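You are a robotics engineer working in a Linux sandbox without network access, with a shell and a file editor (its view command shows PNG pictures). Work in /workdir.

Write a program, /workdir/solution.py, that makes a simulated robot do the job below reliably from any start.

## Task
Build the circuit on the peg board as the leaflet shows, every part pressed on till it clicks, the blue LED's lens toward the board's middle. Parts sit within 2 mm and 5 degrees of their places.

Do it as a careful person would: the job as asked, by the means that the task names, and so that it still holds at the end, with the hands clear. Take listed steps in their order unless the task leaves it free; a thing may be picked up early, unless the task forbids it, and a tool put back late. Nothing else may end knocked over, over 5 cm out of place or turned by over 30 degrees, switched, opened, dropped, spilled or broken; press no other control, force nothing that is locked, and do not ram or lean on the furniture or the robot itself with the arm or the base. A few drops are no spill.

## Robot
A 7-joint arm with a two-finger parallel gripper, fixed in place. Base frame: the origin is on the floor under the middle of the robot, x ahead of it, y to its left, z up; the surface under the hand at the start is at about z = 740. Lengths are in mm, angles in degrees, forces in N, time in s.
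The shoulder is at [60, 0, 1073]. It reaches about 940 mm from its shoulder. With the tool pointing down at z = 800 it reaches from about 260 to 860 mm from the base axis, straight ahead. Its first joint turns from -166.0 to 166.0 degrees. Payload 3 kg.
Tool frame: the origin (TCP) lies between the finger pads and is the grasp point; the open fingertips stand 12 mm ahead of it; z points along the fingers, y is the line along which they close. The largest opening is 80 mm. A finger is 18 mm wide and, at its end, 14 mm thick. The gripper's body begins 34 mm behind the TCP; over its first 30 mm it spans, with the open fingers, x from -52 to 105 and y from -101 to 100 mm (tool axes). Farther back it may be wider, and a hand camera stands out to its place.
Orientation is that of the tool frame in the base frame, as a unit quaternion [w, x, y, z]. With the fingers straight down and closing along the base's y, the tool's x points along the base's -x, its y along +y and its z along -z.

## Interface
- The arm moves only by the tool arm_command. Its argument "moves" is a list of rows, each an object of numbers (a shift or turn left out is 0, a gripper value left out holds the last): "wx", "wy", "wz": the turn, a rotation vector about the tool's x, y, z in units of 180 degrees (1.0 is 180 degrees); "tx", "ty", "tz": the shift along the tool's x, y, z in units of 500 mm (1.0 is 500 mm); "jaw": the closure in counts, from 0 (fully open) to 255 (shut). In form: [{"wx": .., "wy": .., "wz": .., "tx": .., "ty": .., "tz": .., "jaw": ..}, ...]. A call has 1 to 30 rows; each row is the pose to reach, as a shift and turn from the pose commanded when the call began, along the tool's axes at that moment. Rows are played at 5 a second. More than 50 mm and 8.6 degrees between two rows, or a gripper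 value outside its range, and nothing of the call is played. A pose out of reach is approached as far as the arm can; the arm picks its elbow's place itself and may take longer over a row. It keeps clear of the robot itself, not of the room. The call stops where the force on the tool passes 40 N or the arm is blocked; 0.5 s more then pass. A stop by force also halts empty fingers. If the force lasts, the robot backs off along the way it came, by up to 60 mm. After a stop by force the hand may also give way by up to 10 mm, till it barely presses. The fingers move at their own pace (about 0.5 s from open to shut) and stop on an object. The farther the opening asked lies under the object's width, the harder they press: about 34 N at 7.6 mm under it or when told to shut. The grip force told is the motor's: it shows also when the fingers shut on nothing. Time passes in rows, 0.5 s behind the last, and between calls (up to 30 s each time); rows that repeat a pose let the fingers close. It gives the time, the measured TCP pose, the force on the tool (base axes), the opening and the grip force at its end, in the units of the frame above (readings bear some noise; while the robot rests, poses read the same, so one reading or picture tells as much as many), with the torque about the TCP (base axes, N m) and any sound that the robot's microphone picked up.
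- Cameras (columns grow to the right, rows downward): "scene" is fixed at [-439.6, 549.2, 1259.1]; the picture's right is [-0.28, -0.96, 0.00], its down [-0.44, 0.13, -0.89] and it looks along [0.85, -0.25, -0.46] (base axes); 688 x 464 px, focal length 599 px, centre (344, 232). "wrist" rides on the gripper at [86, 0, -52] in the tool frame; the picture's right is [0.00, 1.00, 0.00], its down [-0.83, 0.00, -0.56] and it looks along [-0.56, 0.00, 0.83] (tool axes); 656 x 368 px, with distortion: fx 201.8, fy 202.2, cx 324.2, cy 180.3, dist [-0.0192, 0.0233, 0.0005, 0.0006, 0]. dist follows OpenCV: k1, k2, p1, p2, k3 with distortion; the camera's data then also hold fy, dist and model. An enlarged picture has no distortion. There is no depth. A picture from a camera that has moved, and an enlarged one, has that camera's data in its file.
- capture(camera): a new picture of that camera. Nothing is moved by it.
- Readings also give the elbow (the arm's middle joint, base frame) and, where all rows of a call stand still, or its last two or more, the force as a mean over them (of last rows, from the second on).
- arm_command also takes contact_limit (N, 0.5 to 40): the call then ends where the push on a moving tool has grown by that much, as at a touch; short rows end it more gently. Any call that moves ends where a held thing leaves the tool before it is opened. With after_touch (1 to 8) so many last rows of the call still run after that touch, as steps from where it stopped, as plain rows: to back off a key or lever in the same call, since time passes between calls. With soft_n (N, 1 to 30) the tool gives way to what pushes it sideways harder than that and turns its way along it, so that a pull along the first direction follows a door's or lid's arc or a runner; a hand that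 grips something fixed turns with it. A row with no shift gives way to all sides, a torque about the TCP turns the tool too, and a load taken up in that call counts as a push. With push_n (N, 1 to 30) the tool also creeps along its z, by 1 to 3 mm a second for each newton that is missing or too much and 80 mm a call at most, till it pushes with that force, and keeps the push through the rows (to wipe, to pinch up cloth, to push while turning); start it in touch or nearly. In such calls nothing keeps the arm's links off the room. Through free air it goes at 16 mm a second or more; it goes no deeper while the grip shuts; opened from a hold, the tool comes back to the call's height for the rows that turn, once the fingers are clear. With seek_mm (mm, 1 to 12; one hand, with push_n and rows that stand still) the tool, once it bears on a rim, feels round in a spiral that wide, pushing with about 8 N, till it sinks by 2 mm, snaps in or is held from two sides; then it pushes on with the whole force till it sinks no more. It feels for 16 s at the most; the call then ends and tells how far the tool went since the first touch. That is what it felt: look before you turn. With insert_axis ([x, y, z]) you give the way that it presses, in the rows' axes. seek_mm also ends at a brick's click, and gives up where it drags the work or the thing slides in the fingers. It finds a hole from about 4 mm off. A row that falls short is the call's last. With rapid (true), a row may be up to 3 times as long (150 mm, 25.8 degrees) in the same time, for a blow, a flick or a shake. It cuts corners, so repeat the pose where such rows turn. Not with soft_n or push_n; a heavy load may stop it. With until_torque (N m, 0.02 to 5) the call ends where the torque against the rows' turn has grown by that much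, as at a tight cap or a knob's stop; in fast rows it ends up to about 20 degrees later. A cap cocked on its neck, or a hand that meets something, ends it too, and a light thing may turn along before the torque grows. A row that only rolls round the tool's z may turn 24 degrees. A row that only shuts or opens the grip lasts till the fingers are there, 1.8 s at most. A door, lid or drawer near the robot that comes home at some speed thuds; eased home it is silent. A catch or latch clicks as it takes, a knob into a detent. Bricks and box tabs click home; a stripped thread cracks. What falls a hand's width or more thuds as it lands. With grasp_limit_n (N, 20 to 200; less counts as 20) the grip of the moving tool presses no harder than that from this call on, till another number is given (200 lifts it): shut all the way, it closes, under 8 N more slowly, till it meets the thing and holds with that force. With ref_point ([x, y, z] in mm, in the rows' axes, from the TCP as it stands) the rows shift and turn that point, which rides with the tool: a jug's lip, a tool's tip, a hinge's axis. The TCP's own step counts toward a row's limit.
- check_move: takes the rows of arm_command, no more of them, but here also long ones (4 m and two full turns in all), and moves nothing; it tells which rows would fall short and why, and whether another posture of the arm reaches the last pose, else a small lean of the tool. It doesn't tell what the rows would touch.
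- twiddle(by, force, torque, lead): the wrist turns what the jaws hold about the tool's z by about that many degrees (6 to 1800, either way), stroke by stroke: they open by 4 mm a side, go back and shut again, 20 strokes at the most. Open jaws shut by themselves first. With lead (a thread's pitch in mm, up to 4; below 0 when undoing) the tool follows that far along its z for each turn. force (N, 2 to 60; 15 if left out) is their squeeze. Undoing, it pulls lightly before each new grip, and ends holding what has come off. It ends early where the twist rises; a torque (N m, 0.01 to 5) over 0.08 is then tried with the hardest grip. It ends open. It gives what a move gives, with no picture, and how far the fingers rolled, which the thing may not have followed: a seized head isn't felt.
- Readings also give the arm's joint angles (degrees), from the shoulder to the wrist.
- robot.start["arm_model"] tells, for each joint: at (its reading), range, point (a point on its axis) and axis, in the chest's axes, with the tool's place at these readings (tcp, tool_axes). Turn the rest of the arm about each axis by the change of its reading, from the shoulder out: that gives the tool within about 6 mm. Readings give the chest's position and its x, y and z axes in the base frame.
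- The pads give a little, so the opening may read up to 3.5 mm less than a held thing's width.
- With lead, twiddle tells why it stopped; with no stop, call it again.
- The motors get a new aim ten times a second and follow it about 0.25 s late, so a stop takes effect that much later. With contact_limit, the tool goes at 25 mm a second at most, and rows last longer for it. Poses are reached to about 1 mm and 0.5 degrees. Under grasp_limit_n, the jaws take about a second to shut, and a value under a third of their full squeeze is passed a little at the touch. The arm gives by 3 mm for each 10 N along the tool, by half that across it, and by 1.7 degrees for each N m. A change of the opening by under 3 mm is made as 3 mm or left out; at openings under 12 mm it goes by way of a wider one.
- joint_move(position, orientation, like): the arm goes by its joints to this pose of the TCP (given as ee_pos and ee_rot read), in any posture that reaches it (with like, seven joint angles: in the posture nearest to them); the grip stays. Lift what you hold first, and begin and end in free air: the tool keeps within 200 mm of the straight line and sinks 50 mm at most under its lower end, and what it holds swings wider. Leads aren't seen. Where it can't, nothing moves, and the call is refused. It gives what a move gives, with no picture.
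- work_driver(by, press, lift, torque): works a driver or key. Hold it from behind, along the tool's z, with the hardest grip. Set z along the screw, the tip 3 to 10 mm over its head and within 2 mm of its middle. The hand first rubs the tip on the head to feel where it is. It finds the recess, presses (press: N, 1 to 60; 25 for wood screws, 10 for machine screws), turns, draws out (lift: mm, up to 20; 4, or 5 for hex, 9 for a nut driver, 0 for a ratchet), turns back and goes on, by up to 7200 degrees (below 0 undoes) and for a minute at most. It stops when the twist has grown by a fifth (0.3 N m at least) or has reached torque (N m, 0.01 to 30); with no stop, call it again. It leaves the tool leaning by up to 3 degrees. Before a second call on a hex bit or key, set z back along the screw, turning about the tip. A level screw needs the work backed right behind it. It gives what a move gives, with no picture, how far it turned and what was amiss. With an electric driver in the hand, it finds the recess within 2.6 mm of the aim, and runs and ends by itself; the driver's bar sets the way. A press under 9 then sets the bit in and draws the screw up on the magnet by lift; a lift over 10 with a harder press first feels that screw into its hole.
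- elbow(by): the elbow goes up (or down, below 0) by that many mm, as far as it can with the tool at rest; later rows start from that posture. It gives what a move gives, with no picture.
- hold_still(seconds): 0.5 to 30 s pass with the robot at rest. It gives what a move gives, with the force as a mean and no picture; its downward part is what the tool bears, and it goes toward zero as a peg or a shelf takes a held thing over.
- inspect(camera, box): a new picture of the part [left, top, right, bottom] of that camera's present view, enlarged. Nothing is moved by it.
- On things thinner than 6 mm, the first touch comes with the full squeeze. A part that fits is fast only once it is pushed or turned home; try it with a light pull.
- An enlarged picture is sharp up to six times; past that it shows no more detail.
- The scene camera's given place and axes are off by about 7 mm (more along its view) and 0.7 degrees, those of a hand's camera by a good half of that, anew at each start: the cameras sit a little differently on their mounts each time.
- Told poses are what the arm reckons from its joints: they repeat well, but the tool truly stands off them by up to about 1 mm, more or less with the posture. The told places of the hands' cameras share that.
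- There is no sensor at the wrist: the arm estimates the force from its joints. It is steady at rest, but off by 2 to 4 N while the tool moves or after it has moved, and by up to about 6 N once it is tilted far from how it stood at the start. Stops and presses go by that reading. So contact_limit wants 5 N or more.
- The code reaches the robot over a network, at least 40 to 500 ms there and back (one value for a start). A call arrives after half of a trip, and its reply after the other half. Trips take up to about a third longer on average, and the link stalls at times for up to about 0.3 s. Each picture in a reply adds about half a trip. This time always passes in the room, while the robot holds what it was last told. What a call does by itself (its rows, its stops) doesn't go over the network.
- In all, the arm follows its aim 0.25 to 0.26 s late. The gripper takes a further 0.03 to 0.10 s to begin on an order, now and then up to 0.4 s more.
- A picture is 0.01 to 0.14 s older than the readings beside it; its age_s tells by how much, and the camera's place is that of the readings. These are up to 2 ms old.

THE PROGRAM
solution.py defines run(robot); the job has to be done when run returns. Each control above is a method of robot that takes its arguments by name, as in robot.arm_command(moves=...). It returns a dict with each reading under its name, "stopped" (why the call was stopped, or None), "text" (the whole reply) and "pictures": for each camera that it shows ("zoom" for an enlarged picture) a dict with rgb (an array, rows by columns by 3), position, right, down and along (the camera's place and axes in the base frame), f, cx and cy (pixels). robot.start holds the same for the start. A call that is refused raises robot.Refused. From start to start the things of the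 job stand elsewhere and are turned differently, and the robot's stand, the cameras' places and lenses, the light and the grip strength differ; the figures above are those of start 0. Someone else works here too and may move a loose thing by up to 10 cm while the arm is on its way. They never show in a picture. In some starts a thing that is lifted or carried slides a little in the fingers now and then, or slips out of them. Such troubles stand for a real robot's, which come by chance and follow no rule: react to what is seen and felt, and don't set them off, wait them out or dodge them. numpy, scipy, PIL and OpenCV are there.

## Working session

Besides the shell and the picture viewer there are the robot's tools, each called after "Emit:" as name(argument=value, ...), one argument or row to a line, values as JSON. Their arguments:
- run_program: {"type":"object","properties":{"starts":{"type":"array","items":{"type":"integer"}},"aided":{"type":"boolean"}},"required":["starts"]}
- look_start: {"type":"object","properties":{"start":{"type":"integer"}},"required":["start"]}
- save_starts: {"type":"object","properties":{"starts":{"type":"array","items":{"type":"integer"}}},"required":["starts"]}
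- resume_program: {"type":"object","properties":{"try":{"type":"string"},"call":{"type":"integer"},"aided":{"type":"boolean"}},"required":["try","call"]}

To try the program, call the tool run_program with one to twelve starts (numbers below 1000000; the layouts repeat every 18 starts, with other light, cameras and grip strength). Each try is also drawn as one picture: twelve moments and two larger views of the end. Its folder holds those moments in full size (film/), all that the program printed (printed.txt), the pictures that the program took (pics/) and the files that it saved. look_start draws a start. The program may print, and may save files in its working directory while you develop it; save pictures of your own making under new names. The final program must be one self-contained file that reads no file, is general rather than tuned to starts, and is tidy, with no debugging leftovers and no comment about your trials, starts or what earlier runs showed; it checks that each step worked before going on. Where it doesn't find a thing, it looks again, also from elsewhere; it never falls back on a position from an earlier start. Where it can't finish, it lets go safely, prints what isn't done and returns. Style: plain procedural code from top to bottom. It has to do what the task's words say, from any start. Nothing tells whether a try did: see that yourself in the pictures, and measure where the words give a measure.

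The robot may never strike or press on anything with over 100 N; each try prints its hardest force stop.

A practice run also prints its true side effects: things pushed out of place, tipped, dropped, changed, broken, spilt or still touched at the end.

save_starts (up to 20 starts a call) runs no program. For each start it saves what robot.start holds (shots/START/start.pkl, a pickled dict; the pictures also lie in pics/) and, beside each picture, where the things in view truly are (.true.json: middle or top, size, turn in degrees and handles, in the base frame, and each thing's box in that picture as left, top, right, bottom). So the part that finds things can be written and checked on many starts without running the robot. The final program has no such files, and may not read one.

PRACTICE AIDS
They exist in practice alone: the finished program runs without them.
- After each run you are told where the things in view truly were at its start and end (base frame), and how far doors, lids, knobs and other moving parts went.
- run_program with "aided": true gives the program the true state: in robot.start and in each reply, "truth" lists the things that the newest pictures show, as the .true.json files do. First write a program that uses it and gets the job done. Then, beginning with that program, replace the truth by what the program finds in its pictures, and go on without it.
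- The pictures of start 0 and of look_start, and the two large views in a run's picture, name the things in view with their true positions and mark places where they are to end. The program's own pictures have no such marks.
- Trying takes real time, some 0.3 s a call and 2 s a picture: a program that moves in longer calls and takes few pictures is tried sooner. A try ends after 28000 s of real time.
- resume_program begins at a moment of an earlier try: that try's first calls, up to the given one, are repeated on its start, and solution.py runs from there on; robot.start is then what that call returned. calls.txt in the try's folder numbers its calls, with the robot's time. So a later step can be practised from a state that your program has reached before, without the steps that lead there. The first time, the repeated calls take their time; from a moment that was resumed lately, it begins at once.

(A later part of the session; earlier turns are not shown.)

```bash
cd /workdir && cat src/d_pics.py src/e_board.py
```

```text
# ---------------------------------------------------------------- pictures


def view_of(picture):
    """A picture with its camera; a fourth channel is kept for telling things from background."""
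    axes = np.stack([picture["right"], picture["down"], picture["along"]], 1)
    told = pose(picture["position"], Rotation.from_matrix(axes).as_matrix())
    image = np.dstack([picture["rgb"], np.zeros(picture["rgb"].shape[:2])]).astype(np.float32)
    return SimpleNamespace(told=told, pose=told, f=picture["f"], image=image,
                           centre=np.array([picture["cx"], picture["cy"]]) - 0.5,
                           clear=np.ones(image.shape[:2], np.float32))


def pixels(view, points, T=np.eye(4)):
    """Where points, given in the frame T, appear in the view."""
    q = apply(inv(view.pose) @ T, points)
    return view.centre + view.f * q[..., :2] / np.maximum(q[..., 2:], 1.0)


def sample(image, at, border=cv2.BORDER_REPLICATE):
    at = np.clip(at, -9999, 9999).astype(np.float32)
    return cv2.remap(image, at[..., 0], at[..., 1], cv2.INTER_LINEAR, borderMode=border)


def covered(view, solids, grow=0):
    """The pixels that these solids cover."""
    mask = np.zeros(view.clear.shape, np.uint8)
    for s in solids:
        ahead = s.points[apply(inv(view.pose), s.points)[:, 2] > 10]
        if len(ahead):
            cv2.fillConvexPoly(mask, cv2.convexHull(np.round(4 * pixels(view, ahead)).astype(np.int32)), 1, shift=2)
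    return cv2.dilate(mask, np.ones((2 * grow + 1,) * 2, np.uint8)) > 0


def look(job, points, zoom=6.0, past_load=True):
    """An enlarged hand-camera picture that just holds the given points."""
    lens = job.robot.start["pictures"]["wrist"]
    size = np.array(lens["rgb"].shape[1::-1])
    q = apply(inv(tool_pose(job) @ MOUNT @ job.correction), points)
    at = (lens["cx"], lens["cy"]) + lens["f"] * q[:, :2] / np.maximum(q[:, 2:], 20.0)
    low, high = np.clip(at.min(0), 0, size), np.clip(at.max(0), 0, size)
    half = size / 2 * np.clip(((high - low) / size).max(), 1 / zoom, 1)
    middle = np.clip((low + high) / 2, half, size - half)
    box = [int(round(x)) for x in (*(middle - half), *(middle + half))]
    view = view_of(job.robot.inspect(camera="wrist", box=box)["pictures"]["zoom"])
    view.pose = view.told @ job.correction
    view.tool = view.told @ inv(MOUNT)
    view.opening = job.reading["opening"]
    view.clear[covered(view, fingers(view.tool, view.opening), round(view.f / 130))] = 0
    view.clear[max(0, int(pixels(view, (24, 0, -32), view.tool)[1])):] = 0
    if job.load and past_load:
        view.clear[covered(view, placed(view.tool @ job.load.held, job.load.kind.solids), round(view.f / 50))] = 0
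    job.shift = np.array(job.reading["ee_pos"]) - view.tool[:3, 3]
    return view


def camera_at(job, target, distance, twist, slant, aside=0.0):
    """The tool pose that sets the camera so far from the target, its sight so far off the vertical."""
    facing = turn("z", azimuth(job, target) + twist)
    eye = np.asarray(target) + apply(facing @ turn("y", -slant), (0, aside, distance))
    tool = facing @ turn("y", np.clip(18 - slant, -20, 20)) @ DOWN
    return pose(eye - apply(tool, MOUNT[:3, 3])) @ tool


def top_view(view, frame, half, scale):
    """The view laid out on the plane of a frame (columns along x, rows along y), and where it is valid."""
    x, y = np.meshgrid(*(np.arange(int(2 * n * scale)) / scale - n for n in half))
    ground = np.stack([x, y, np.zeros_like(x)], -1)
    at = pixels(view, ground, frame)
    ahead = apply(inv(view.pose) @ frame, ground)[..., 2] > 30
    return sample(view.image, at), ahead & (sample(view.clear, at, cv2.BORDER_CONSTANT) > 0.99)


def stencil(polygon, angle, scale):
    """A polygon, turned by angle, drawn as an averaging kernel."""
    half = int(np.ceil(norm(polygon, axis=1).max() * scale)) + 1
    kernel = np.zeros((2 * half + 1,) * 2, np.uint8)
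    corners = half + scale * polygon @ turn("z", angle)[:2, :2].T
    cv2.fillConvexPoly(kernel, np.round(16 * corners).astype(np.int32), 255, cv2.LINE_AA, 4)
    return kernel.astype(np.float32) / kernel.sum()


def peak(score, frame, half, scale, angle):
    """The best value of a map over a top view, and the pose that it stands for."""
    row, column = np.unravel_index(np.argmax(score), score.shape)
    return score[row, column], frame @ pose((column / scale - half[0], row / scale - half[1], 0)) @ turn("z", angle)


# ---------------------------------------------------------------- fitting a model to pictures


def sightings(view, model, T, reach):
    """Seeks the model's visible edges within reach of where the pose T puts them.

    Gives the model points that were found, the normal (camera axes) of the plane of sight that
    each should lie in, their pixels per mm, and how many were sought.
    """
    seen_from = inv(T) @ view.pose
    edges, eye = model.edges, seen_from[:3, 3]
    facing = np.einsum("nij,nj->ni", edges["faces"], eye - edges["at"])
    edges = edges[(facing.prod(1) < 0) & ((edges["tint"][:, 3] > 0) | (facing[:, 0] > 0))]
    at = pixels(view, edges["at"], T)
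    if len(edges):
        before, behind = crossings(model.solids, edges["at"], eye)
        clear = sample(view.clear, at[None], cv2.BORDER_CONSTANT)[0] > 0.99
        keep = clear & ~before & ~(behind & (edges["tint"][:, 3] > 0))
        edges, at = edges[keep], at[keep]
    if not len(edges):
        return np.zeros((0, 3)), np.zeros((0, 3)), np.zeros(0), 0
    along = unit(pixels(view, edges["at"] + 0.1 * edges["along"], T) - at)
    normal = along[:, ::-1] * (1, -1)
    spread = (normal * (pixels(view, edges["at"] + 0.1 * edges["out"], T) - at)).sum(1) * 10
    normal *= np.where(spread < 0, -1, 1)[:, None]
    scale = view.f / np.maximum(apply(inv(seen_from), edges["at"])[:, 2], 1)
    span = np.maximum(reach * scale, 1.5)
    ramp = np.linspace(-1, 1, 2 * int(np.clip(1.5 * np.median(span), 4, 30)) + 1)
    drawn = edges["width"][:, None] > 0
    apart = np.maximum(np.where(drawn[:, 0], 1.6, 1.0), np.maximum(edges["width"] * np.abs(spread) * 0.9, span / 20))

    def profile(side):
        where = at[:, None] + (np.outer(span, ramp) + side * apart[:, None])[..., None] * normal[:, None]
        colours = sum(sample(view.image, where + k * along[:, None]) for k in (-0.8, 0.8)) / 2
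        return np.einsum("nkc,nc->nk", colours, edges["tint"])

    inner, middle, outer = profile(-1), profile(0), profile(1)
    response = np.where(drawn, middle - (inner + outer) / 2, inner - outer)
    strength = (response - drawn * np.abs(inner - outer) / 4) / (np.abs(middle).mean(1, keepdims=True) + 20)
    crest = (response >= np.roll(response, 1, 1)) & (response >= np.roll(response, -1, 1)) & (np.abs(ramp) < 1)
    merit = crest * (strength > 0.06) * np.minimum(strength, 0.3 + 0.2 * strength) * (1 - 0.4 * ramp ** 2)
    rows, best = np.arange(len(edges)), np.clip(np.argmax(merit, 1), 1, len(ramp) - 2)
    left, top, right = (response[rows, best + k] for k in (-1, 0, 1))
    between = np.clip(0.5 * (left - right) / np.minimum(left - 2 * top + right, -1e-6), -0.5, 0.5)
    hit = at + (span * (ramp[best] + between * (ramp[1] - ramp[0])))[:, None] * normal
    planes = np.c_[normal, -(normal * (hit - view.centre)).sum(1) / view.f]
    found = merit[rows, best] > 0
    return edges["at"][found], planes[found], scale[found], len(edges)


def fit(views, model, T, reaches, stiffness=(0.1,) * 6, frame=None):
    """Refines a pose, held to its start by a stiffness along and about its own axes or a frame's.

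    Gives the pose and the share of the edges that agree with it.
    """
    axes = np.eye(6) if frame is None else np.kron(np.eye(2), (inv(frame) @ T)[:3, :3])
    start, spring, share = T, axes.T @ np.diag(np.square(stiffness)) @ axes, 0.0
    for reach in reaches:
        found = [sightings(view, model, T, reach) for view in views]
        points, scale = np.vstack([f[0] for f in found]), np.concatenate([f[2] for f in found])
        if len(points) < 8:
            return T, 0.0
        planes = np.vstack([np.c_[f[1], np.zeros(len(f[1]))] @ inv(view.pose) for f, view in zip(found, views)])
        for softness in (0.6, 0.3, 0.2):
            local = planes @ T
            miss = scale * ((local[:, :3] * points).sum(1) + local[:, 3])
            J = scale[:, None] * np.c_[local[:, :3], np.radians(np.cross(points, local[:, :3]))]
            weighted = J.T / (1 + (miss / np.maximum(0.4, softness * reach * scale)) ** 2)
            T = T @ step(-np.linalg.solve(weighted @ J + spring, weighted @ miss + spring @ unstep(inv(start) @ T)))
        share = (np.abs(miss) < np.maximum(0.7, 0.4 * scale)).sum() / sum(f[3] for f in found)
    return T, share


# ---------------------------------------------------------------- the board
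# Its frame lies in the middle of the printed sheet, x toward column 9 and y toward row P.

TABLE = 740.0  # roughly
SHEET = 12.9  # the printed sheet over the table
BATTERY_OUTLINE = rectangle(32.4, 40.05, -90.47)


def peg(name):
    return np.array([28 * (int(name[1]) - 4.5), 28 * (3 - "PQRSTUV".index(name[0])), 0.0])


def board_model():
    edges = [marks(rectangle(145, 103), 0.1, LIGHT, gap=4), marks(BATTERY_OUTLINE, 0, -LIGHT, 0.7, 3)]
    for a, b in (("P2", "Q2"), ("U2", "V2"), ("P4", "P9"), ("V4", "V9"), ("R5", "T5"), ("R7", "T7"), ("R9", "T9")):
        half = np.abs(peg(a) - peg(b))[:2] / 2
        outline = octagon(*(half + np.where(half > 0, 8.54, 8.0)), 4.11, *(peg(a) + peg(b))[:2] / 2)
        edges.append(marks(outline, 0, -LIGHT, 0.7, 3))
    return SimpleNamespace(edges=np.concatenate(edges), solids=[solid(prism(rectangle(155, 113), -0.3, -SHEET))])


BOARD = board_model()
PEGS = solid(prism(rectangle(143, 101), 0, 5.85))


def spot_board(view, frame, half, scale):
    """A rough pose of the board in one view: a light sheet with a dark rim on all four sides."""
    image, valid = top_view(view, frame, half, scale)
    shade = np.log(image @ LIGHT.astype(np.float32) + 10)
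    darkest = cv2.erode(shade, np.ones((3, 3)))
    peaks = []
    for angle in range(0, 180, 4):
        sides = []
        for hx, hy, x, y in ((0, 85, 145, 0), (0, 85, -145, 0), (125, 0, 0, 103), (125, 0, 0, -103)):
            def strip(picture, out, width):
                centre = np.array((x, y)) * (1 + out / norm((x, y)))
                return cv2.filter2D(picture, -1, stencil(rectangle(hx or width, hy or width, *centre), angle, scale))
            sides.append(strip(shade, -14, 8) - strip(darkest, 5, 3))
        seen = cv2.filter2D(valid.astype(np.float32), -1, stencil(rectangle(150, 108), angle, scale))
        peaks.append(peak((np.min(sides, 0) + np.mean(sides, 0)) * (seen > 0.8), frame, half, scale, angle))
    return max(peaks, key=lambda p: p[0])[1]


def built_board(job):
    """The board with the parts that are on it, as a model to fit."""
    edges = [BOARD.edges]
    for place in job.done:
        printed, R = place.kind.print.edges[::2].copy(), place.pose[:3, :3]
        printed["at"] = apply(place.pose, printed["at"])
        printed["along"], printed["out"] = printed["along"] @ R.T, printed["out"] @ R.T
        edges.append(printed)
    return SimpleNamespace(edges=np.concatenate(edges), solids=BOARD.solids + solids_of(job.done))


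def board_near(job, target):
    """Seeks the board around a point from above. Gives its pose and the view that shows it, or None."""
    if not 300 < radius(job, target) < 850 or not move(job, camera_at(job, target, 380, 0, 20)):
        return None
    rough = spot_board(look(job, prism(circle(270, *target[:2]), target[2])), pose(target), (380, 380), 0.4)
    if norm(rough[:2, 3] - target[:2]) < 200:
        move(job, camera_at(job, rough[:3, 3], 300, 0, 15))
    view = look(job, apply(rough, prism(rectangle(175, 135), 0)))
    fits = [fit([view], built_board(job), rough @ turn("z", flip), (14, 10, 6, 3, 2, 1, 1)) for flip in (0, 180)]
    T, share = max(fits, key=lambda f: f[1])
    return (T, view) if share > 0.55 else None


def find_board(job):
    """Seeks the board where the scene camera suggests, and then where the hand camera does as it turns."""
    home = aim_of(job)
    level = pose((*home[:2, 3], TABLE + SHEET))
    found = board_near(job, spot_board(view_of(job.robot.start["pictures"]["scene"]), level, (700, 700), 0.25)[:3, 3])
    for twist in (0, 90, -90, 180):
        if not found:
            move(job, pose(home[:3, 3]) @ turn("z", azimuth(job, home[:3, 3]) + twist) @ DOWN)
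            found = board_near(job, spot_board(look(job, [level[:3, 3]], 1), level, (450, 450), 0.3)[:3, 3])
    return found


def slide_board(job, T):
    """Takes over the board's place and turn on the table from a measured pose."""
    job.board = job.board @ step(unstep(inv(job.board) @ T) * (1, 1, 0, 0, 0, 1))


def sight_board(job, views):
    """The board's pose as these views show it, or None if it is no longer where it was."""
    T, share = fit(views, built_board(job), job.board, (4, 2, 1, 0.6), (0.1, 0.1, 3, 10, 10, 0.1))
    note("board", round(share, 2), unstep(inv(job.board) @ T), pic=(views[0], built_board(job), T) if share < 0.6 else None)  #dbg
    if share < 0.5:
        return None
    slide_board(job, T)
    return T


def follow_board(job):
    """Finds the board again after it has been moved."""
    move(job, lift(max(0, job.table + 150 - aim_of(job)[2, 3])) @ aim_of(job))
    found = board_near(job, job.board[:3, 3])
    note("follow board", found and unstep(inv(job.board) @ found[0]))  #dbg
    if found:
        slide_board(job, found[0])
    return bool(found)


def calibrate(job, view):
    """Finds the camera's true place on the hand, and the board's, from several sides."""
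    views = [view]
    for distance, twist, slant in ((190, -70, 25), (190, 0, 45), (190, 80, 10), (190, 150, 5), (180, 0, -5)):
        tool = camera_at(job, job.board[:3, 3], distance, twist, slant)
        if posture(job, tool) is not None and move(job, tool):
            views.append(look(job, apply(job.board, prism(rectangle(150, 108), 0))))
    poses = [fit([view], BOARD, job.board, (10, 6, 3, 1.5, 0.8)) for view in views]
    found = [(view, sightings(view, BOARD, T, 0.8)) for view, (T, share) in zip(views, poses) if share > 0.5]
    if len(found) < max(3, len(views) - 1):
        return False

    def misses(x):
        rows = [x[6:] * (0.5, 0.5, 0.5, 2, 2, 2)]
        for view, (points, planes, scale, _) in found:
            rows.append(scale * (planes * apply(inv(view.told @ step(x[6:])) @ job.board @ step(x[:6]), points)).sum(1))
        return np.concatenate(rows)

    x = least_squares(misses, least_squares(misses, np.zeros(12)).x, loss="cauchy", f_scale=0.7).x
    job.board, job.correction = job.board @ step(x[:6]), step(x[6:])
    job.table = job.board[2, 3] - SHEET
    return True
```

```bash
cd /workdir && cat src/f_table.py src/g_travel.py src/h_parts.py
```

```text
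# ---------------------------------------------------------------- the table

MAT = 6.0
LEAFLET = SimpleNamespace(edges=marks(rectangle(210, 148.5, 0, 148.5), 0, LIGHT, gap=8),
                          solids=[solid(prism(rectangle(210, 148.5, 0, 148.5), -0.3, -4))])
SPAN = (720, 400)


def hue_of(rgb):
    """Colour without brightness."""
    shares = rgb[..., :3] + 4
    return 3 * shares / shares.sum(-1, keepdims=True)


def usual(colours):
    """The colour that most of these pixels have."""
    some = colours[::1 + len(colours) // 400]
    near = norm(some[:, None] - some, axis=2) < 0.08
    return np.median(some[near[np.argmax(near.sum(1))]], 0)


def on_plan(job, mask, scale):
    """The points of the table for which a mask over its plan is set."""
    return apply(job.plan, np.c_[np.argwhere(mask)[:, ::-1] / scale - SPAN, np.zeros(mask.sum())])


def plan_mask(job, solids, scale, grow=0):
    mask = np.zeros((int(2 * SPAN[1] * scale), int(2 * SPAN[0] * scale)), np.uint8)
    for s in solids:
        corners = (apply(inv(job.plan), s.corners)[:, :2] + SPAN) * scale
        cv2.fillConvexPoly(mask, cv2.convexHull(np.round(corners).astype(np.int32)), 1)
    return cv2.dilate(mask, np.ones((2 * round(grow * scale) + 1,) * 2, np.uint8)) > 0


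def find_leaflet(job, views):
    """The leaflet and its stand as a solid: behind the board, a long foot where all views show paper."""
    frame, half, scale = job.plan @ pose((0, 250, 0)), (450, 250), 0.4
    paper = np.min([np.where(valid, cv2.dilate(np.log(image[..., 0] + 10), np.ones((5, 5))), 9)
                    for image, valid in (top_view(view, frame, half, scale) for view in views)], 0)
    paper[paper == 9] = np.median(paper[paper < 9])
    peaks = []
    for angle in range(-44, 45, 2):
        def strip(*shape):
            return cv2.filter2D(paper, -1, stencil(rectangle(*shape), angle, scale))
        inside = np.min([strip(25, 8, x, 10) for x in (-183, -65, 65, 183)], 0)
        outside = np.max([strip(205, 3, 0, -12), strip(6, 10, -228, 0), strip(6, 10, 228, 0)], 0)
        peaks.append(peak(inside - outside, frame, half, scale, angle))
    foot = max(peaks, key=lambda p: p[0])[1] @ pose((0, -7, 5.5)) @ turn("x", 60)
    fits = [fit(views, LEAFLET, foot @ pose((x, 0, 0)), (14, 10, 6, 4, 3), (0.1, 3, 0.1, 100, 3, 3)) for x in (0, 18, -18, 36, -36)]
    sheet = max(fits, key=lambda f: f[1])[0]
    corners = apply(sheet, prism(rectangle(212, 150, 0, 148), 0))
    return solid(corners, np.c_[corners[:, :2] - np.outer(corners[:, 2] - job.table, sheet[:2, 2]) / 2, np.full(4, job.table)])


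def find_grounds(job, views, scale=0.5):
    """The table top and the mats on it, each as a solid with its colour."""
    image, valid = 0, False
    for view in views[::-1]:
        view.clear[covered(view, [job.leaflet], 3)] = 0
        layer, seen = top_view(view, job.plan @ lift(MAT), SPAN, scale)
        image, valid = np.where(seen[..., None], layer, image), valid | seen
    hue = hue_of(cv2.GaussianBlur(image, (0, 0), 1))
    board = placed(job.board, BOARD.solids)
    job.white = usual(hue[valid & plan_mask(job, board, scale)])
    valid &= ~plan_mask(job, board, scale, 6)
    grounds, rest, top = [], valid & plan_mask(job, board, scale, 70), job.table
    for _ in range(3):
        colour = usual(hue[rest])
        alike = valid & (norm(hue - colour, axis=2) < 0.45 * norm(colour - job.white))
        count, labels, sizes, _ = cv2.connectedComponentsWithStats(
            cv2.morphologyEx(alike.astype(np.uint8), cv2.MORPH_OPEN, np.ones((3, 3))), connectivity=4)
        areas = sizes[1:, 4] / scale ** 2
        if count < 2 or areas.max() < 15000:
            break
        keep = 1 + np.flatnonzero(areas > 5000 if not grounds else areas == areas.max())
        points = on_plan(job, np.isin(labels, keep), scale)[:, :2].astype(np.float32)
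        outline = cv2.boxPoints(cv2.minAreaRect(points)) if grounds else cv2.convexHull(points)[:, 0]
        grounds.append(SimpleNamespace(solid=solid(prism(outline, top, top - 20)), colour=colour, top=top))
        if len(grounds) == 1:
            valid &= plan_mask(job, [grounds[0].solid], scale, 10)
            rest = valid & plan_mask(job, board, scale, 280)
        rest, top = rest & ~alike, job.table + MAT
    return grounds


def find_walls(job):
    """A wall along each edge of the table that faces neither the robot nor the scene camera."""
    corners = cv2.boxPoints(cv2.minAreaRect(np.float32(job.grounds[0].solid.corners[:, :2])))
    watchers = np.array([job.shoulder, job.robot.start["pictures"]["scene"]["position"]])[:, :2]
    walls = []
    for a, b in zip(corners, np.roll(corners, -1, 0)):
        out = 200 * unit(a + b - 2 * corners.mean(0))
        if ((watchers - a) @ out < 0).all():
            walls.append(solid(prism(np.array([a, b, b + out, a + out]), job.table, job.table + 600)))
    return walls


def look_over_table(job):
    """Wide views from over the board and from either side of it."""
    views = []
    for aside, distance in ((0, 470), (-250, 400), (250, 400)):
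        target = apply(job.plan, (aside, -90, 0))
        target[:2] += max(0, 430 - radius(job, target)) * job.plan[:2, 1]
        move(job, camera_at(job, target, distance, 0, 8), 80)
        views.append(look(job, [target], 1))
    return views


def square(side):
    return np.ones((2 * int(side / 2) + 1,) * 2, np.uint8)


def mark_things(job, view):
    """Fills the view's fourth channel with how unlike the table and its mats each pixel is."""
    smooth = cv2.GaussianBlur(view.image, (0, 0), 0.8)
    hue, shade = hue_of(smooth), smooth[..., :3].mean(2)
    scale = view.f / (view.pose[2, 3] - job.table)
    table, *mats = [np.uint8(covered(view, [ground.solid])) for ground in job.grounds]
    view.known = (table > 0) & (view.clear > 0)
    view.known &= ~covered(view, [job.leaflet] + placed(job.board, BOARD.solids), round(scale))
    places = [cv2.erode(sum(mats, 0 * table), square(16 * scale)) == 0] + [cv2.dilate(m, square(10 * scale)) > 0 for m in mats]
    unlike = np.full(view.clear.shape, np.inf)
    for ground, there in zip(job.grounds, places):
        vivid = norm(ground.colour - job.white)
        off = norm(hue - ground.colour, axis=2) / max(0.14, vivid)
        bare = there & view.known & (off < 0.3)
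        if vivid < 0.14 and bare.sum() > 500:
            off = np.maximum(off, 1.7 - 3.3 * shade / np.median(shade[bare]))
        unlike = np.minimum(unlike, np.where(there, off, np.inf))
    thing = np.clip((unlike - 0.35) / 0.5, 0, 1)
    sealed = cv2.morphologyEx(np.uint8((thing > 0.4) & view.known), cv2.MORPH_CLOSE, square(2 * scale))
    _, labels, sizes, _ = cv2.connectedComponentsWithStats(1 - sealed, connectivity=4)
    inner = cv2.erode(np.uint8((labels == 0) | (sizes[labels, 4] < 500 * scale ** 2)), square(3))
    view.image[..., 3] = 255 * cv2.morphologyEx(np.maximum(thing, inner), cv2.MORPH_OPEN, square(3))


# ---------------------------------------------------------------- getting about

OVER = 82.0  # the tool's height over the table on its way


def reachable(job, T):
    key = (*np.round(T[:3, 3] / 8), *np.round(30 * T[:3, 1:3]).ravel())
    if key not in job.reached:
        wrist = posture(job, T)
        job.reached[key] = wrist is not None and wrist[2] > job.table + 95
    return job.reached[key]


def scenery(job):
    return [ground.solid for ground in job.grounds] + placed(job.board, BOARD.solids + [PEGS]) + job.tall


def travel(job, T, opening=None, over=OVER, again=True):
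    """Goes up, across at a height over the table, and down to T, keeping off the leaflet and the walls."""
    start = aim_of(job)
    ends = [lift(max(0, job.table + over - P[2, 3])) @ P for P in (start, T)]
    for back in (0, 40, 80, 120, 180):
        inward = [pose(-back * np.append(unit((P[:3, 3] - job.shoulder)[:2]), 0)) @ P for P in ends]
        stops = [start, ends[0], *inward, ends[1], T]
        path = [P for A, B in zip(stops, stops[1:]) if not np.allclose(A, B) for P in line(job, A, B)]
        room = min(8, *(clearance(placed(P, BODY), job.tall) - 0.1 for P in ends))
        if all(clearance(placed(P, BODY), job.tall) > room and reachable(job, P) for P in path[:-1]):
            break
    arrived = play(job, path + [T, T], opening)
    if not arrived: note("travel", str(job.reading["stopped"])[:60], tool_pose(job)[:3, 3], "for", T[:3, 3], "from", start[:3, 3], back, job.miss)  #dbg
    if arrived or job.reading["stopped"] or not again:
        return arrived
    return travel(job, T, opening, over, False)


def look_from_two_sides(job, target, half):
    """Two close views of a patch of the table, from left and right as far as the arm can get there."""
    patch = apply(pose(target) @ turn("z", azimuth(job, target)), prism(rectangle(*half), 0))
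    distance, views = max(110 + 0.6 * max(half), 2.3 * half[0]), []
    sides = (1, -1) if azimuth(job, aim_of(job)[:3, 3]) > azimuth(job, target) else (-1, 1)
    for side in sides:
        for aside, slant in product((0.4, 0.2, 0, -0.2), (12, 25, 38, 50)):
            tool = camera_at(job, target, distance / np.cos(np.radians(slant)) ** 0.7, 0, slant, side * aside * distance)
            if clearance(placed(tool, BODY), job.tall, 16) > 15 and reachable(job, tool):
                travel(job, tool, 80)
                views.append(look(job, patch))
                mark_things(job, views[-1])
                break
    return views


# ---------------------------------------------------------------- the parts
# A part's frame lies on its top face midway between its end studs, x along the row of studs.

PLATE, FOOT = 4.2, 7.35  # the plate's underside, and the sockets' rims, below the top face


def hold(axis, centre, width, cost):
    """A way to pinch a part: along which of its axes, where, and how wide it is there."""
    return SimpleNamespace(axis=np.eye(3)["xyz".index(axis)], centre=np.array(centre, float), width=width, cost=cost)


def kind_of(name, studs, outline, printed, mounted=(), holds=()):
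    """A kind of part: its solids, the edges that show it by its contour, its print or both, and its holds."""
    solids = [solid(prism(outline, -0.4, 0.5 - PLATE)), *mounted]
    solids += [solid(prism(circle(4.4, x, sides=10), 0.5 - PLATE, -FOOT)) for x in studs]
    solids += [solid(prism(circle(1.85, x, sides=6), -0.4, 2.8)) for x in studs]
    contour, printed = np.concatenate([s.edges for s in solids]), np.concatenate(printed)
    (hx, hy), y, z = np.ptp(outline, axis=0) / 2, outline[:, 1].mean(), -PLATE / 2
    offsets = [x for x in (0, 6, -6, 13, -13, 24, -24, 45, -45, 64, -64) if abs(x) < hx - 7]
    holds = list(holds) + [hold("y", (x, y, z), 2 * hy, abs(x) / 6 + y / 2) for x in offsets]
    holds += [hold("z", (x, 0, -2.3), 10.2, 8) for x in (studs[0], studs[-1])]
    if hx < 39:
        holds.append(hold("x", (0, y, z), 2 * hx, 3 if hx < 36 else 12))
    return SimpleNamespace(name=name, solids=solids, corners=np.vstack([s.corners for s in solids]), size=(hx, hy),
                           middle=y, studs=studs, holds=holds, edges=np.concatenate([contour, printed]),
                           contour=SimpleNamespace(solids=solids, edges=contour),
                           print=SimpleNamespace(solids=solids, edges=printed))


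def link(name, count):
    studs = 28 * (np.arange(count) - (count - 1) / 2)
    printed = [marks(circle(4.55, x), 0.3, GREEN) for x in studs]
    printed += [marks([(x + d, -3.5), (x + d, 3.5)], 0, GREEN, 1.0, 1.2) for x in studs[:-1] for d in (11, 14, 17)]
    return kind_of(name, studs, octagon(studs[-1] + 7.1, 6.5, 3.7), printed)


def module(name, label, ink, mounted=(), holds=()):
    """A grey plate with a label; the tint label tells that from the plate, and ink its lines from it."""
    printed = [marks([(x, -7.5), (x, 7.5)], 0, ink, 0.6, 1.2) for x in (-21.41, 21.41)]
    if label is not None:
        printed += [marks(circle(4.44, x), 0.57, -label) for x in (-28, 28)]
        printed += [marks(octagon(37.55, 9.75, 5.4), 0, label)]
    return kind_of(name, (-28, 28), octagon(38.9, 11.1, 6.2), printed, mounted, holds)


def column(*rings, x=0.0):
    return solid(*(prism(circle(r, x, sides=12), z) for r, z in rings))


TWO, THREE, SIX = link("two-stud link", 2), link("three-stud link", 3), link("six-stud link", 6)
RESISTOR = module("resistor", -LIGHT, LIGHT)
SWITCH = module("switch", -RED, LIGHT, [solid(prism(rectangle(8.4, 4.4), 0, 2.5)), solid(prism(rectangle(6.8, 3), 2.5, 9))])
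FUSE = module("fuse", -BLUE, -RED, [solid(prism(rectangle(5, 3), 0, 4))])
LED = module("LED", -BLUE, LIGHT, [column((2.6, 0), (2.6, 5), x=16)])
CAPACITOR = module("capacitor", None, -LIGHT, [column((2.6, 0), (2.6, 6))])
LAMP = module("lamp", -BLUE, -RED, [column((6.5, 0), (6.5, 4.5)), column((5, 4.5), (5, 13)),
                                    column((3.8, 13), (5.7, 18), (5.4, 22), (2.5, 25))],
              [hold("x", (0, 0, z), 11.4, 3) for z in (9, 12)])
MOTOR = module("motor", -LIGHT, LIGHT, [column((9.9, 0), (9.9, 24.5))],
               [hold("x", (0, 0, z), 19.8, 3) for z in (12, 17)])
BATTERY = kind_of("battery", (-28, 28), rectangle(38.6, 31.2, 0, 20.7),
                  [marks(circle(4.44, x), 0.57, LIGHT) for x in (-28, 28)]
                  + [marks(rectangle(3.4, 4.6, x, y), 0, RED) for x, y in ((-34.5, 21.2), (34.5, 40.2))],
                  [solid(prism(rectangle(29.4, 19.6, 0, 31), 0, 7), prism(rectangle(29.4, 13, 0, 31.5), 14.3)),
                   *(solid(prism(rectangle(1.3, 19.7, x, 31), 0, 13.3)) for x in (-28.1, 28.1))],
                  [hold("x", (0, 29, 5), 58.8, 0)])

# The leaflet, level by level. A part's x runs from its first peg to its second: so the battery's
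# cells lie toward column 0, and the LED's lens toward the board's middle.
CIRCUIT = (((BATTERY, "T2", "R2"), (TWO, "P2", "Q2"), (TWO, "U2", "V2"), (SIX, "P4", "P9"), (SIX, "V4", "V9"),
            (THREE, "R5", "T5"), (THREE, "R7", "T7"), (THREE, "R9", "T9")),
           ((TWO, "Q2", "R2"), (TWO, "T2", "U2"), (SWITCH, "P2", "P4"), (FUSE, "V2", "V4"), (RESISTOR, "P5", "R5"),
            (RESISTOR, "P7", "R7"), (RESISTOR, "T9", "V9"), (LED, "V5", "T5"), (LAMP, "T7", "V7"), (MOTOR, "P9", "R9")),
           ((CAPACITOR, "R5", "R7"), (CAPACITOR, "T7", "T9")))


def places_of_circuit():
    """Each part's place, as its pose on the board when it is snapped on."""
    return [SimpleNamespace(kind=kind, level=level, name=f"{kind.name} {a}-{b}",
                            pose=pose((peg(a) + peg(b)) / 2) @ lift(12.35 + 7.0 * level) @ turn("z", heading(peg(b) - peg(a))))
            for level, row in enumerate(CIRCUIT) for kind, a, b in row]


def solids_of(parts, frame=np.eye(4)):
    return [s for part in parts for s in placed(frame @ part.pose, part.kind.solids)]
```

```bash
cd /workdir && cat src/i_find.py src/j_plan.py
```

```text
# ---------------------------------------------------------------- finding the loose parts

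ON_EDGE = (38.9, 3.5)
STANCES = ([(kind, kind.size, roll, 0) for kind in (TWO, THREE, SIX) for roll in (0, 45, -45, 100, -100, 180)]
           + [(kind, kind.size, 0, 0) for kind in (RESISTOR, CAPACITOR, FUSE)] + [(CAPACITOR, CAPACITOR.size, 180, 0)]
           + [(kind, ON_EDGE, 100, flip) for kind in (LAMP, MOTOR) for flip in (0, 180)]
           + [(BATTERY, BATTERY.size, 0, flip) for flip in (0, 90, 180, 270)])


def unexplained(views, solids, frame, half, scale):
    """Level slices through what the solids leave unexplained: 1 where all views show a thing, -1 where one shows none."""
    layers = []
    for view in views:
        free = view.known & ~covered(view, solids, 1 + round(2 * view.f / (view.pose[2, 3] - frame[2, 3])))
        layer = SimpleNamespace(**{**vars(view), "image": view.image[..., 3] / 127.5 - 1, "clear": np.float32(free)})
        slices = [top_view(layer, frame @ lift(z), half, scale) for z in (5, 11, 17, 22)]
        layers.append([np.where(valid, image, np.nan) for image, valid in slices])
    return np.nan_to_num(np.fmin.reduce(layers), nan=-0.1)


def blobs_of(mask, least):
    """The mask's patches of at least so many pixels, the largest first."""
    _, labels, sizes, _ = cv2.connectedComponentsWithStats(cv2.morphologyEx(np.uint8(mask), cv2.MORPH_OPEN, np.ones((2, 2))))
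    return [labels == 1 + k for k in np.argsort(-sizes[1:, 4]) if sizes[1 + k, 4] >= least]


def guesses(slices, blob, frame, half, scale):
    """Kinds and rough poses that might account for a blob."""
    bars = {}
    for size in {stance[1] for stance in STANCES}:
        shown, height = (slices[1:].max(0), 12) if size == ON_EDGE else (slices[:2].max(0), 8)
        peaks = [peak(np.where(blob, cv2.filter2D(shown, -1, stencil(rectangle(*size), angle, scale)), -1),
                      frame @ lift(height), half, scale, angle) for angle in range(0, 180, 5)]
        filled, T = max(peaks, key=lambda p: p[0])
        if filled > (-0.3 if size == ON_EDGE else 0.3):
            bars[size] = T
    return [(kind, bars[size] @ turn("z", flip) @ turn("x", roll) @ pose((0, -kind.middle, 2)))
            for kind, size, roll, flip in STANCES if size in bars]


def colour_at(job, views, T, xs, ys, z=0.0):
    """The middling colour at a grid of points of a part where it glares least; black if a view shows no thing there."""
    x, y = np.meshgrid(xs, ys)
    grid = np.stack([x, y, np.full(x.shape, z)], -1)
    colours = [np.median(sample(view.image, pixels(view, grid, T)), (0, 1)) for view in views]
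    return min((colour[:3] * (colour[3] > 100) for colour in colours), key=sum) / job.white


def named_module(job, views, T):
    """Which module lies face up at T, by its label and what stands on it; and its pose."""
    label = colour_at(job, views, T, np.r_[-33:34:2.0], (-8, -7, -6, 6, 7, 8))
    rim = colour_at(job, views, T, np.r_[-30:31:2.0], (-10.3, 10.3)).mean()
    red, green, blue = hue_of(label)
    if red - blue < 0.2:
        middle = colour_at(job, views, T, np.r_[-5:6.0], (-2, 0, 2), 2).mean()
        top = min(colour_at(job, views, T, np.r_[-2:3.0] + x, np.r_[-2:3.0] + y, 24.5).mean() for x, y in circle(6, sides=6))
        return (CAPACITOR if label.mean() > 0.85 * rim else SWITCH if middle < 0.55 * label.mean()
                else MOTOR if top > 0.65 * rim else RESISTOR), T
    if green - blue > 1.7 * (red - green):
        return LAMP, T
    lenses = [hue_of(colour_at(job, views, T, np.r_[-1:2.0] + x, (-1, 0, 1), 3))[2] for x in (16, -16)]
    return (LED, T @ turn("z", 180 * np.argmax(lenses))) if max(lenses) > 1.1 else (FUSE, T)


def best_guess(job, views, candidates):
    """The candidate whose edges the views bear out best, if they show it well and whole."""
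    best, most = None, 0
    for kind, T in candidates:
        T = fit(views, kind.contour, T, (7, 4, 2), (0.1, 0.1, 0.3, 0.2, 0.5, 0.1))[0]
        if kind.size == RESISTOR.size and tilt_of(T) < 50:
            kind, T = named_module(job, views, fit(views, kind, T, (2, 1))[0])
        T = fit(views, kind, T, (2, 1, 0.6))[0]
        found = [sightings(view, kind, T, 0.6) for view in views]
        agreed, sought = sum(len(f[0]) for f in found), sum(f[3] for f in found)
        if agreed > 0.62 * sought and 2 * agreed - sought > most and apply(T, kind.corners)[:, 2].min() > job.table - 2.5:
            best, most = SimpleNamespace(kind=kind, pose=T), 2 * agreed - sought
    whole = best and all(sample(view.clear, pixels(view, best.kind.corners, best.pose)[None], cv2.BORDER_CONSTANT).min() > 0.99
                         for view in views)
    return best if whole else None


def scan(job, target, half):
    """Looks closely at a patch of the table and adds the parts there that are not yet known."""
    views = look_from_two_sides(job, target, half)
    frame, half, scale = pose((*target[:2], job.table)), np.full(2, norm(half)), 0.5
    dismissed = False
    while len(views) > 1:
        slices = unexplained(views, solids_of(job.loose), frame, half, scale)
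        blobs = blobs_of(np.where(dismissed, 0, slices[:3].max(0)) > 0, 150 * scale ** 2)
        if not blobs:
            break
        blob = cv2.dilate(np.uint8(blobs[0]), square(3)) > 0
        part = best_guess(job, views, guesses(slices, blob, frame, half, scale))
        if part and all(norm(part.pose[:3, 3] - other.pose[:3, 3]) > 5 for other in job.loose):
            job.loose.append(part)
        else:
            dismissed = dismissed | blob


def still_shown(views, part):
    """Whether the views that should show a known part do."""
    points = np.vstack([s.corners.mean(0) for s in part.kind.solids])
    for view in views:
        at = pixels(view, points, part.pose)[None]
        if sample(np.float32(view.known), at, cv2.BORDER_CONSTANT).min() > 0.99 and sample(view.image, at)[..., 3].mean() < 100:
            return False
    return True


def lacking(job, kind):
    """How many parts of a kind are neither on the board nor known to lie about."""
    return sum(place.kind is kind for place in job.todo) - sum(part.kind is kind for part in job.loose)


def survey(job, views):
    """Scans what the wide views show beyond the known parts, till none is lacking; the rest is kept as clutter."""
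    scale, tried = 0.5, []
    for view in views:
        mark_things(job, view)
    job.loose = [part for part in job.loose if still_shown(views, part) and lacking(job, part.kind) >= 0]
    table = cv2.erode(np.uint8(plan_mask(job, [job.grounds[0].solid], scale)), square(16 * scale)) > 0
    table &= ~plan_mask(job, [job.leaflet], scale, 6)
    job.clutter = []
    while any(lacking(job, place.kind) > 0 for place in job.todo):
        shown = unexplained(views, solids_of(job.loose), job.plan, SPAN, scale)[:3].max(0) > 0
        shown &= table & ~plan_mask(job, solids_of(job.loose), scale, 8)
        shown = cv2.morphologyEx(np.uint8(shown), cv2.MORPH_CLOSE, square(10 * scale))
        patches = [on_plan(job, blob, scale) for blob in blobs_of(shown, 120 * scale ** 2)]
        patches = [p for p in patches if radius(job, p.mean(0)) < 950]
        tries = [sum(norm(p.mean(0) - spot) < 25 for spot in tried) for p in patches]
        if min(tries, default=2) > 1:
            job.clutter = [solid(prism(p[:, :2], job.table, job.table + 20)) for p in patches]
            return
        here = tool_pose(job)[:3, 3]
        order = sorted(zip(tries, patches), key=lambda pair: (pair[0], norm(pair[1].mean(0) - here)))
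        frame = turn("z", azimuth(job, order[0][1].mean(0)))
        group = apply(inv(frame), order[0][1])
        tried.append(order[0][1].mean(0))
        for count, patch in order[1:]:
            larger = np.vstack([group, apply(inv(frame), patch)])
            if count == 0 and (np.ptp(larger, axis=0)[:2] < (125, 200)).all():
                group = larger
                tried.append(patch.mean(0))
        target = apply(frame, (group.min(0) + group.max(0)) / 2) + (0, 0, 10)
        scan(job, target, np.maximum(np.ptp(group, axis=0)[:2] / 2 + 18, 55 + 25 * order[0][0]))


# ---------------------------------------------------------------- planning grips


def obstacles(job, but=None):
    others = [part for part in job.loose if part is not but]
    return scenery(job) + (job.clutter if job.doubt < 3 else []) + solids_of(others) + solids_of(job.done, job.board)


def has_room(job, T, opening, solids, least=0.8):
    """Whether the hand can come straight down to T among the solids."""
    return (all(clearance(fingers(P, opening) + placed(P, BODY), solids, least) >= least for P in (T, lift(9) @ T))
            and clearance(placed(T, BODY), solids, 3) >= 3 and reachable(job, T) and reachable(job, lift(50) @ T))


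def opening_for(job, part, hold, T, solids):
    """The widest handy opening with which the hand has room to take the part at T, or None."""
    own = solids_of([part])
    for spare in (9, 4.5):
        opening = min(80, hold.width + spare)
        if has_room(job, T, opening, solids) and clearance(fingers(T, opening) + placed(T, BODY), own, 1) > 0.7:
            closed = fingers(T, hold.width + 2.5)
            return opening if clearance(closed, own, 1) > -0.2 else None
    return None


def squared(held, hold):
    """A part's pose in the tool's frame once the pads have centred and squared it."""
    across, centre = held[:3, :3] @ hold.axis, apply(held, hold.centre)
    spin = np.degrees(np.cross(across, (0, np.sign(across[1]), 0)))
    return step(np.r_[centre * (1, 0, 1), spin]) @ pose(-centre) @ held


def twisting(job, *poses):
    return np.abs(np.diff([lean_and_twist(job, T)[1] for T in poses])).sum()


def plan_direct(job, place):
    """A grip across a loose part that takes it straight to the place, or None."""
    options = []
    for part in [part for part in job.loose if part.kind is place.kind and tilt_of(part.pose) < 20]:
        roll = np.degrees(np.arcsin(part.pose[2, 1]))
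        flips = (0,) if part.kind in (BATTERY, LED) else (0, 180)
        holds = [hold for hold in part.kind.holds if hold.cost < 1.5]
        for hold, side, flip, depth in product(holds, (90, -90), flips, (8.9, 9.6)):
            level = part.pose @ pose(hold.centre) @ turn("x", -roll * (abs(roll) < 5) * hold.axis[1])
            T = level @ turn("z", heading(hold.axis) + side) @ DOWN @ lift(-depth)
            seat = place.pose @ turn("z", flip)
            there = job.board @ seat @ inv(squared(inv(T) @ part.pose, hold))
            cost = 2 * hold.cost + 2 * depth + twisting(job, aim_of(job), T, there) / 150 + job.doubt * job.dice.random()
            cost += 0.1 * max(0, (inv(part.pose) @ T)[1, 0] * part.kind.middle)
            options.append(SimpleNamespace(part=part, kind=part.kind, hold=hold, tool=T, seat=seat, there=there, cost=cost))
    for grip in sorted(options, key=lambda grip: grip.cost):
        solids = obstacles(job, grip.part)
        grip.opening = opening_for(job, grip.part, grip.hold, grip.tool, solids)
        if grip.opening and has_room(job, grip.there, grip.hold.width + 5, solids):
            return grip
    return None


def uprighted(kind, held, T, opening):
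    """The best way to stand a held part on level ground: its cost, and the tool's pose over the origin."""
    part = T @ held
    tilt, axis = tilt_of(part), unit(np.cross(part[:3, 2], (0, 0, 1)))
    angles = np.linspace(0, tilt, 2 + int(tilt / 3))
    turns = Rotation.from_rotvec(np.outer(angles, axis), degrees=True).as_matrix() @ T[:3, :3]
    ups = turns[:, 2].T
    tips = np.vstack([s.corners for s in fingers(np.eye(4), opening)])
    foot = (apply(held, kind.corners) @ ups).min(0) - 0.5
    low = np.min([foot, (tips @ ups).min(0) - 1, (np.vstack([s.corners for s in BODY]) @ ups).min(0) - 3.5], 0)
    left, drop, top_heavy = tilt - angles, foot - low, kind in (LAMP, MOTOR)
    cost = np.where(left > 25, 15 + 0.1 * (tilt + angles if top_heavy else left), (0.3 if top_heavy else 0.05) * left)
    cost += 0.7 * drop + 100 * (drop > (2 if top_heavy else 7)) + 2 * (1 + ups[2])
    best = np.argmin(cost)
    middle = turns[best] @ apply(held, (0, kind.middle, 0))
    return cost[best], pose((-middle[0], -middle[1], -low[best]), turns[best])


def plan_transfer(job, parts):
    """The best grip of any sort for taking one of these parts to a free spot, or None."""
    options = []
    for part in parts:
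        for hold in part.kind.holds:
            across = part.pose[:3, :3] @ hold.axis
            rise = np.degrees(np.arcsin(across[2]))
            askews = [askew for askew in {0, round(rise / 2), round(rise)} if abs(askew) < 26 > abs(rise - askew)]
            for askew, side, lean, aside, depth in product(askews, (1, -1), (-34, -27, -20, -10, 0, 10, 20, 30, 38, 44, 50),
                                                           (0, 3, -3, 5.5, -5.5), (5, 8.9, 10, 11)):
                cost = (hold.cost + abs(askew) / 8 + abs(rise - askew) / 12 + abs(lean) / 15 + abs(aside) / 5
                        + 1.5 * max(0, depth - 8.5) + job.doubt * job.dice.random())
                shape = (heading(side * across) - 90, side * (rise - askew), lean, aside,
                         depth - hold.width / 2 * np.sin(np.radians(abs(askew))))
                options.append((cost, part, hold, shape))
    best, solids = None, {id(part): obstacles(job, part) for part in parts}
    for cost, part, hold, (twist, roll, lean, aside, depth) in sorted(options, key=lambda option: option[0]):
        if best and cost > best.cost:
            break
        T = (pose(apply(part.pose, hold.centre)) @ turn("z", twist) @ turn("x", roll) @ DOWN @ turn("y", lean)
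             @ pose((-aside, 0, -depth)))
        if apply(T, prism(rectangle(8.2, hold.width / 2 + 16), 12))[:, 2].min() < job.table + 0.8:
            continue
        cost += uprighted(part.kind, squared(inv(T) @ part.pose, hold), T, hold.width + 8)[0]
        if cost < (best.cost if best else 100):
            opening = opening_for(job, part, hold, T, solids[id(part)])
            if opening:
                best = SimpleNamespace(part=part, kind=part.kind, hold=hold, tool=T, opening=opening, cost=cost)
    return best


def plan_landing(job, kind, held, opening, scale=0.25):
    """The tool's pose for setting the held part down on a near, free and level spot, or None."""
    here, solids = aim_of(job), obstacles(job)
    upright = uprighted(kind, held, here, opening)[1]
    taken = plan_mask(job, solids[len(job.grounds):], scale) | plan_mask(job, job.tall, scale, 80)
    spots, rooms = [], []
    for k, ground in enumerate(job.grounds):
        if kind.size[1] < 7 or norm(ground.colour - job.white) > 0.14:
            free = plan_mask(job, [ground.solid], scale) & ~taken
            free &= ~plan_mask(job, [mat.solid for mat in job.grounds[k + 1:]], scale)
            room = cv2.distanceTransform(np.uint8(free), cv2.DIST_L2, 5) / scale
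            wide = (room > 30) & (np.indices(room.shape) % 4 == 0).all(0)
            for spot, space in zip(on_plan(job, wide, scale), room[wide]):
                if 380 < radius(job, spot) < 720:
                    spots.append((norm(spot - here[:3, 3]) - 6 * min(space, 75), pose((*spot[:2], ground.top)), room))
    for least, (_, spot, room) in product((28, 16), sorted(spots, key=lambda s: s[0])[:150]):
        poses = [spot @ turn("z", angle) @ upright for angle in range(0, 360, 30)]
        for T in sorted(poses, key=lambda T: twisting(job, here, T)):
            at = (apply(inv(job.plan) @ T @ held, kind.corners)[:, :2] + SPAN) * scale
            if sample(room, at[None]).min() > least and has_room(job, T, opening, solids, 0.5):
                return T
    return None
```

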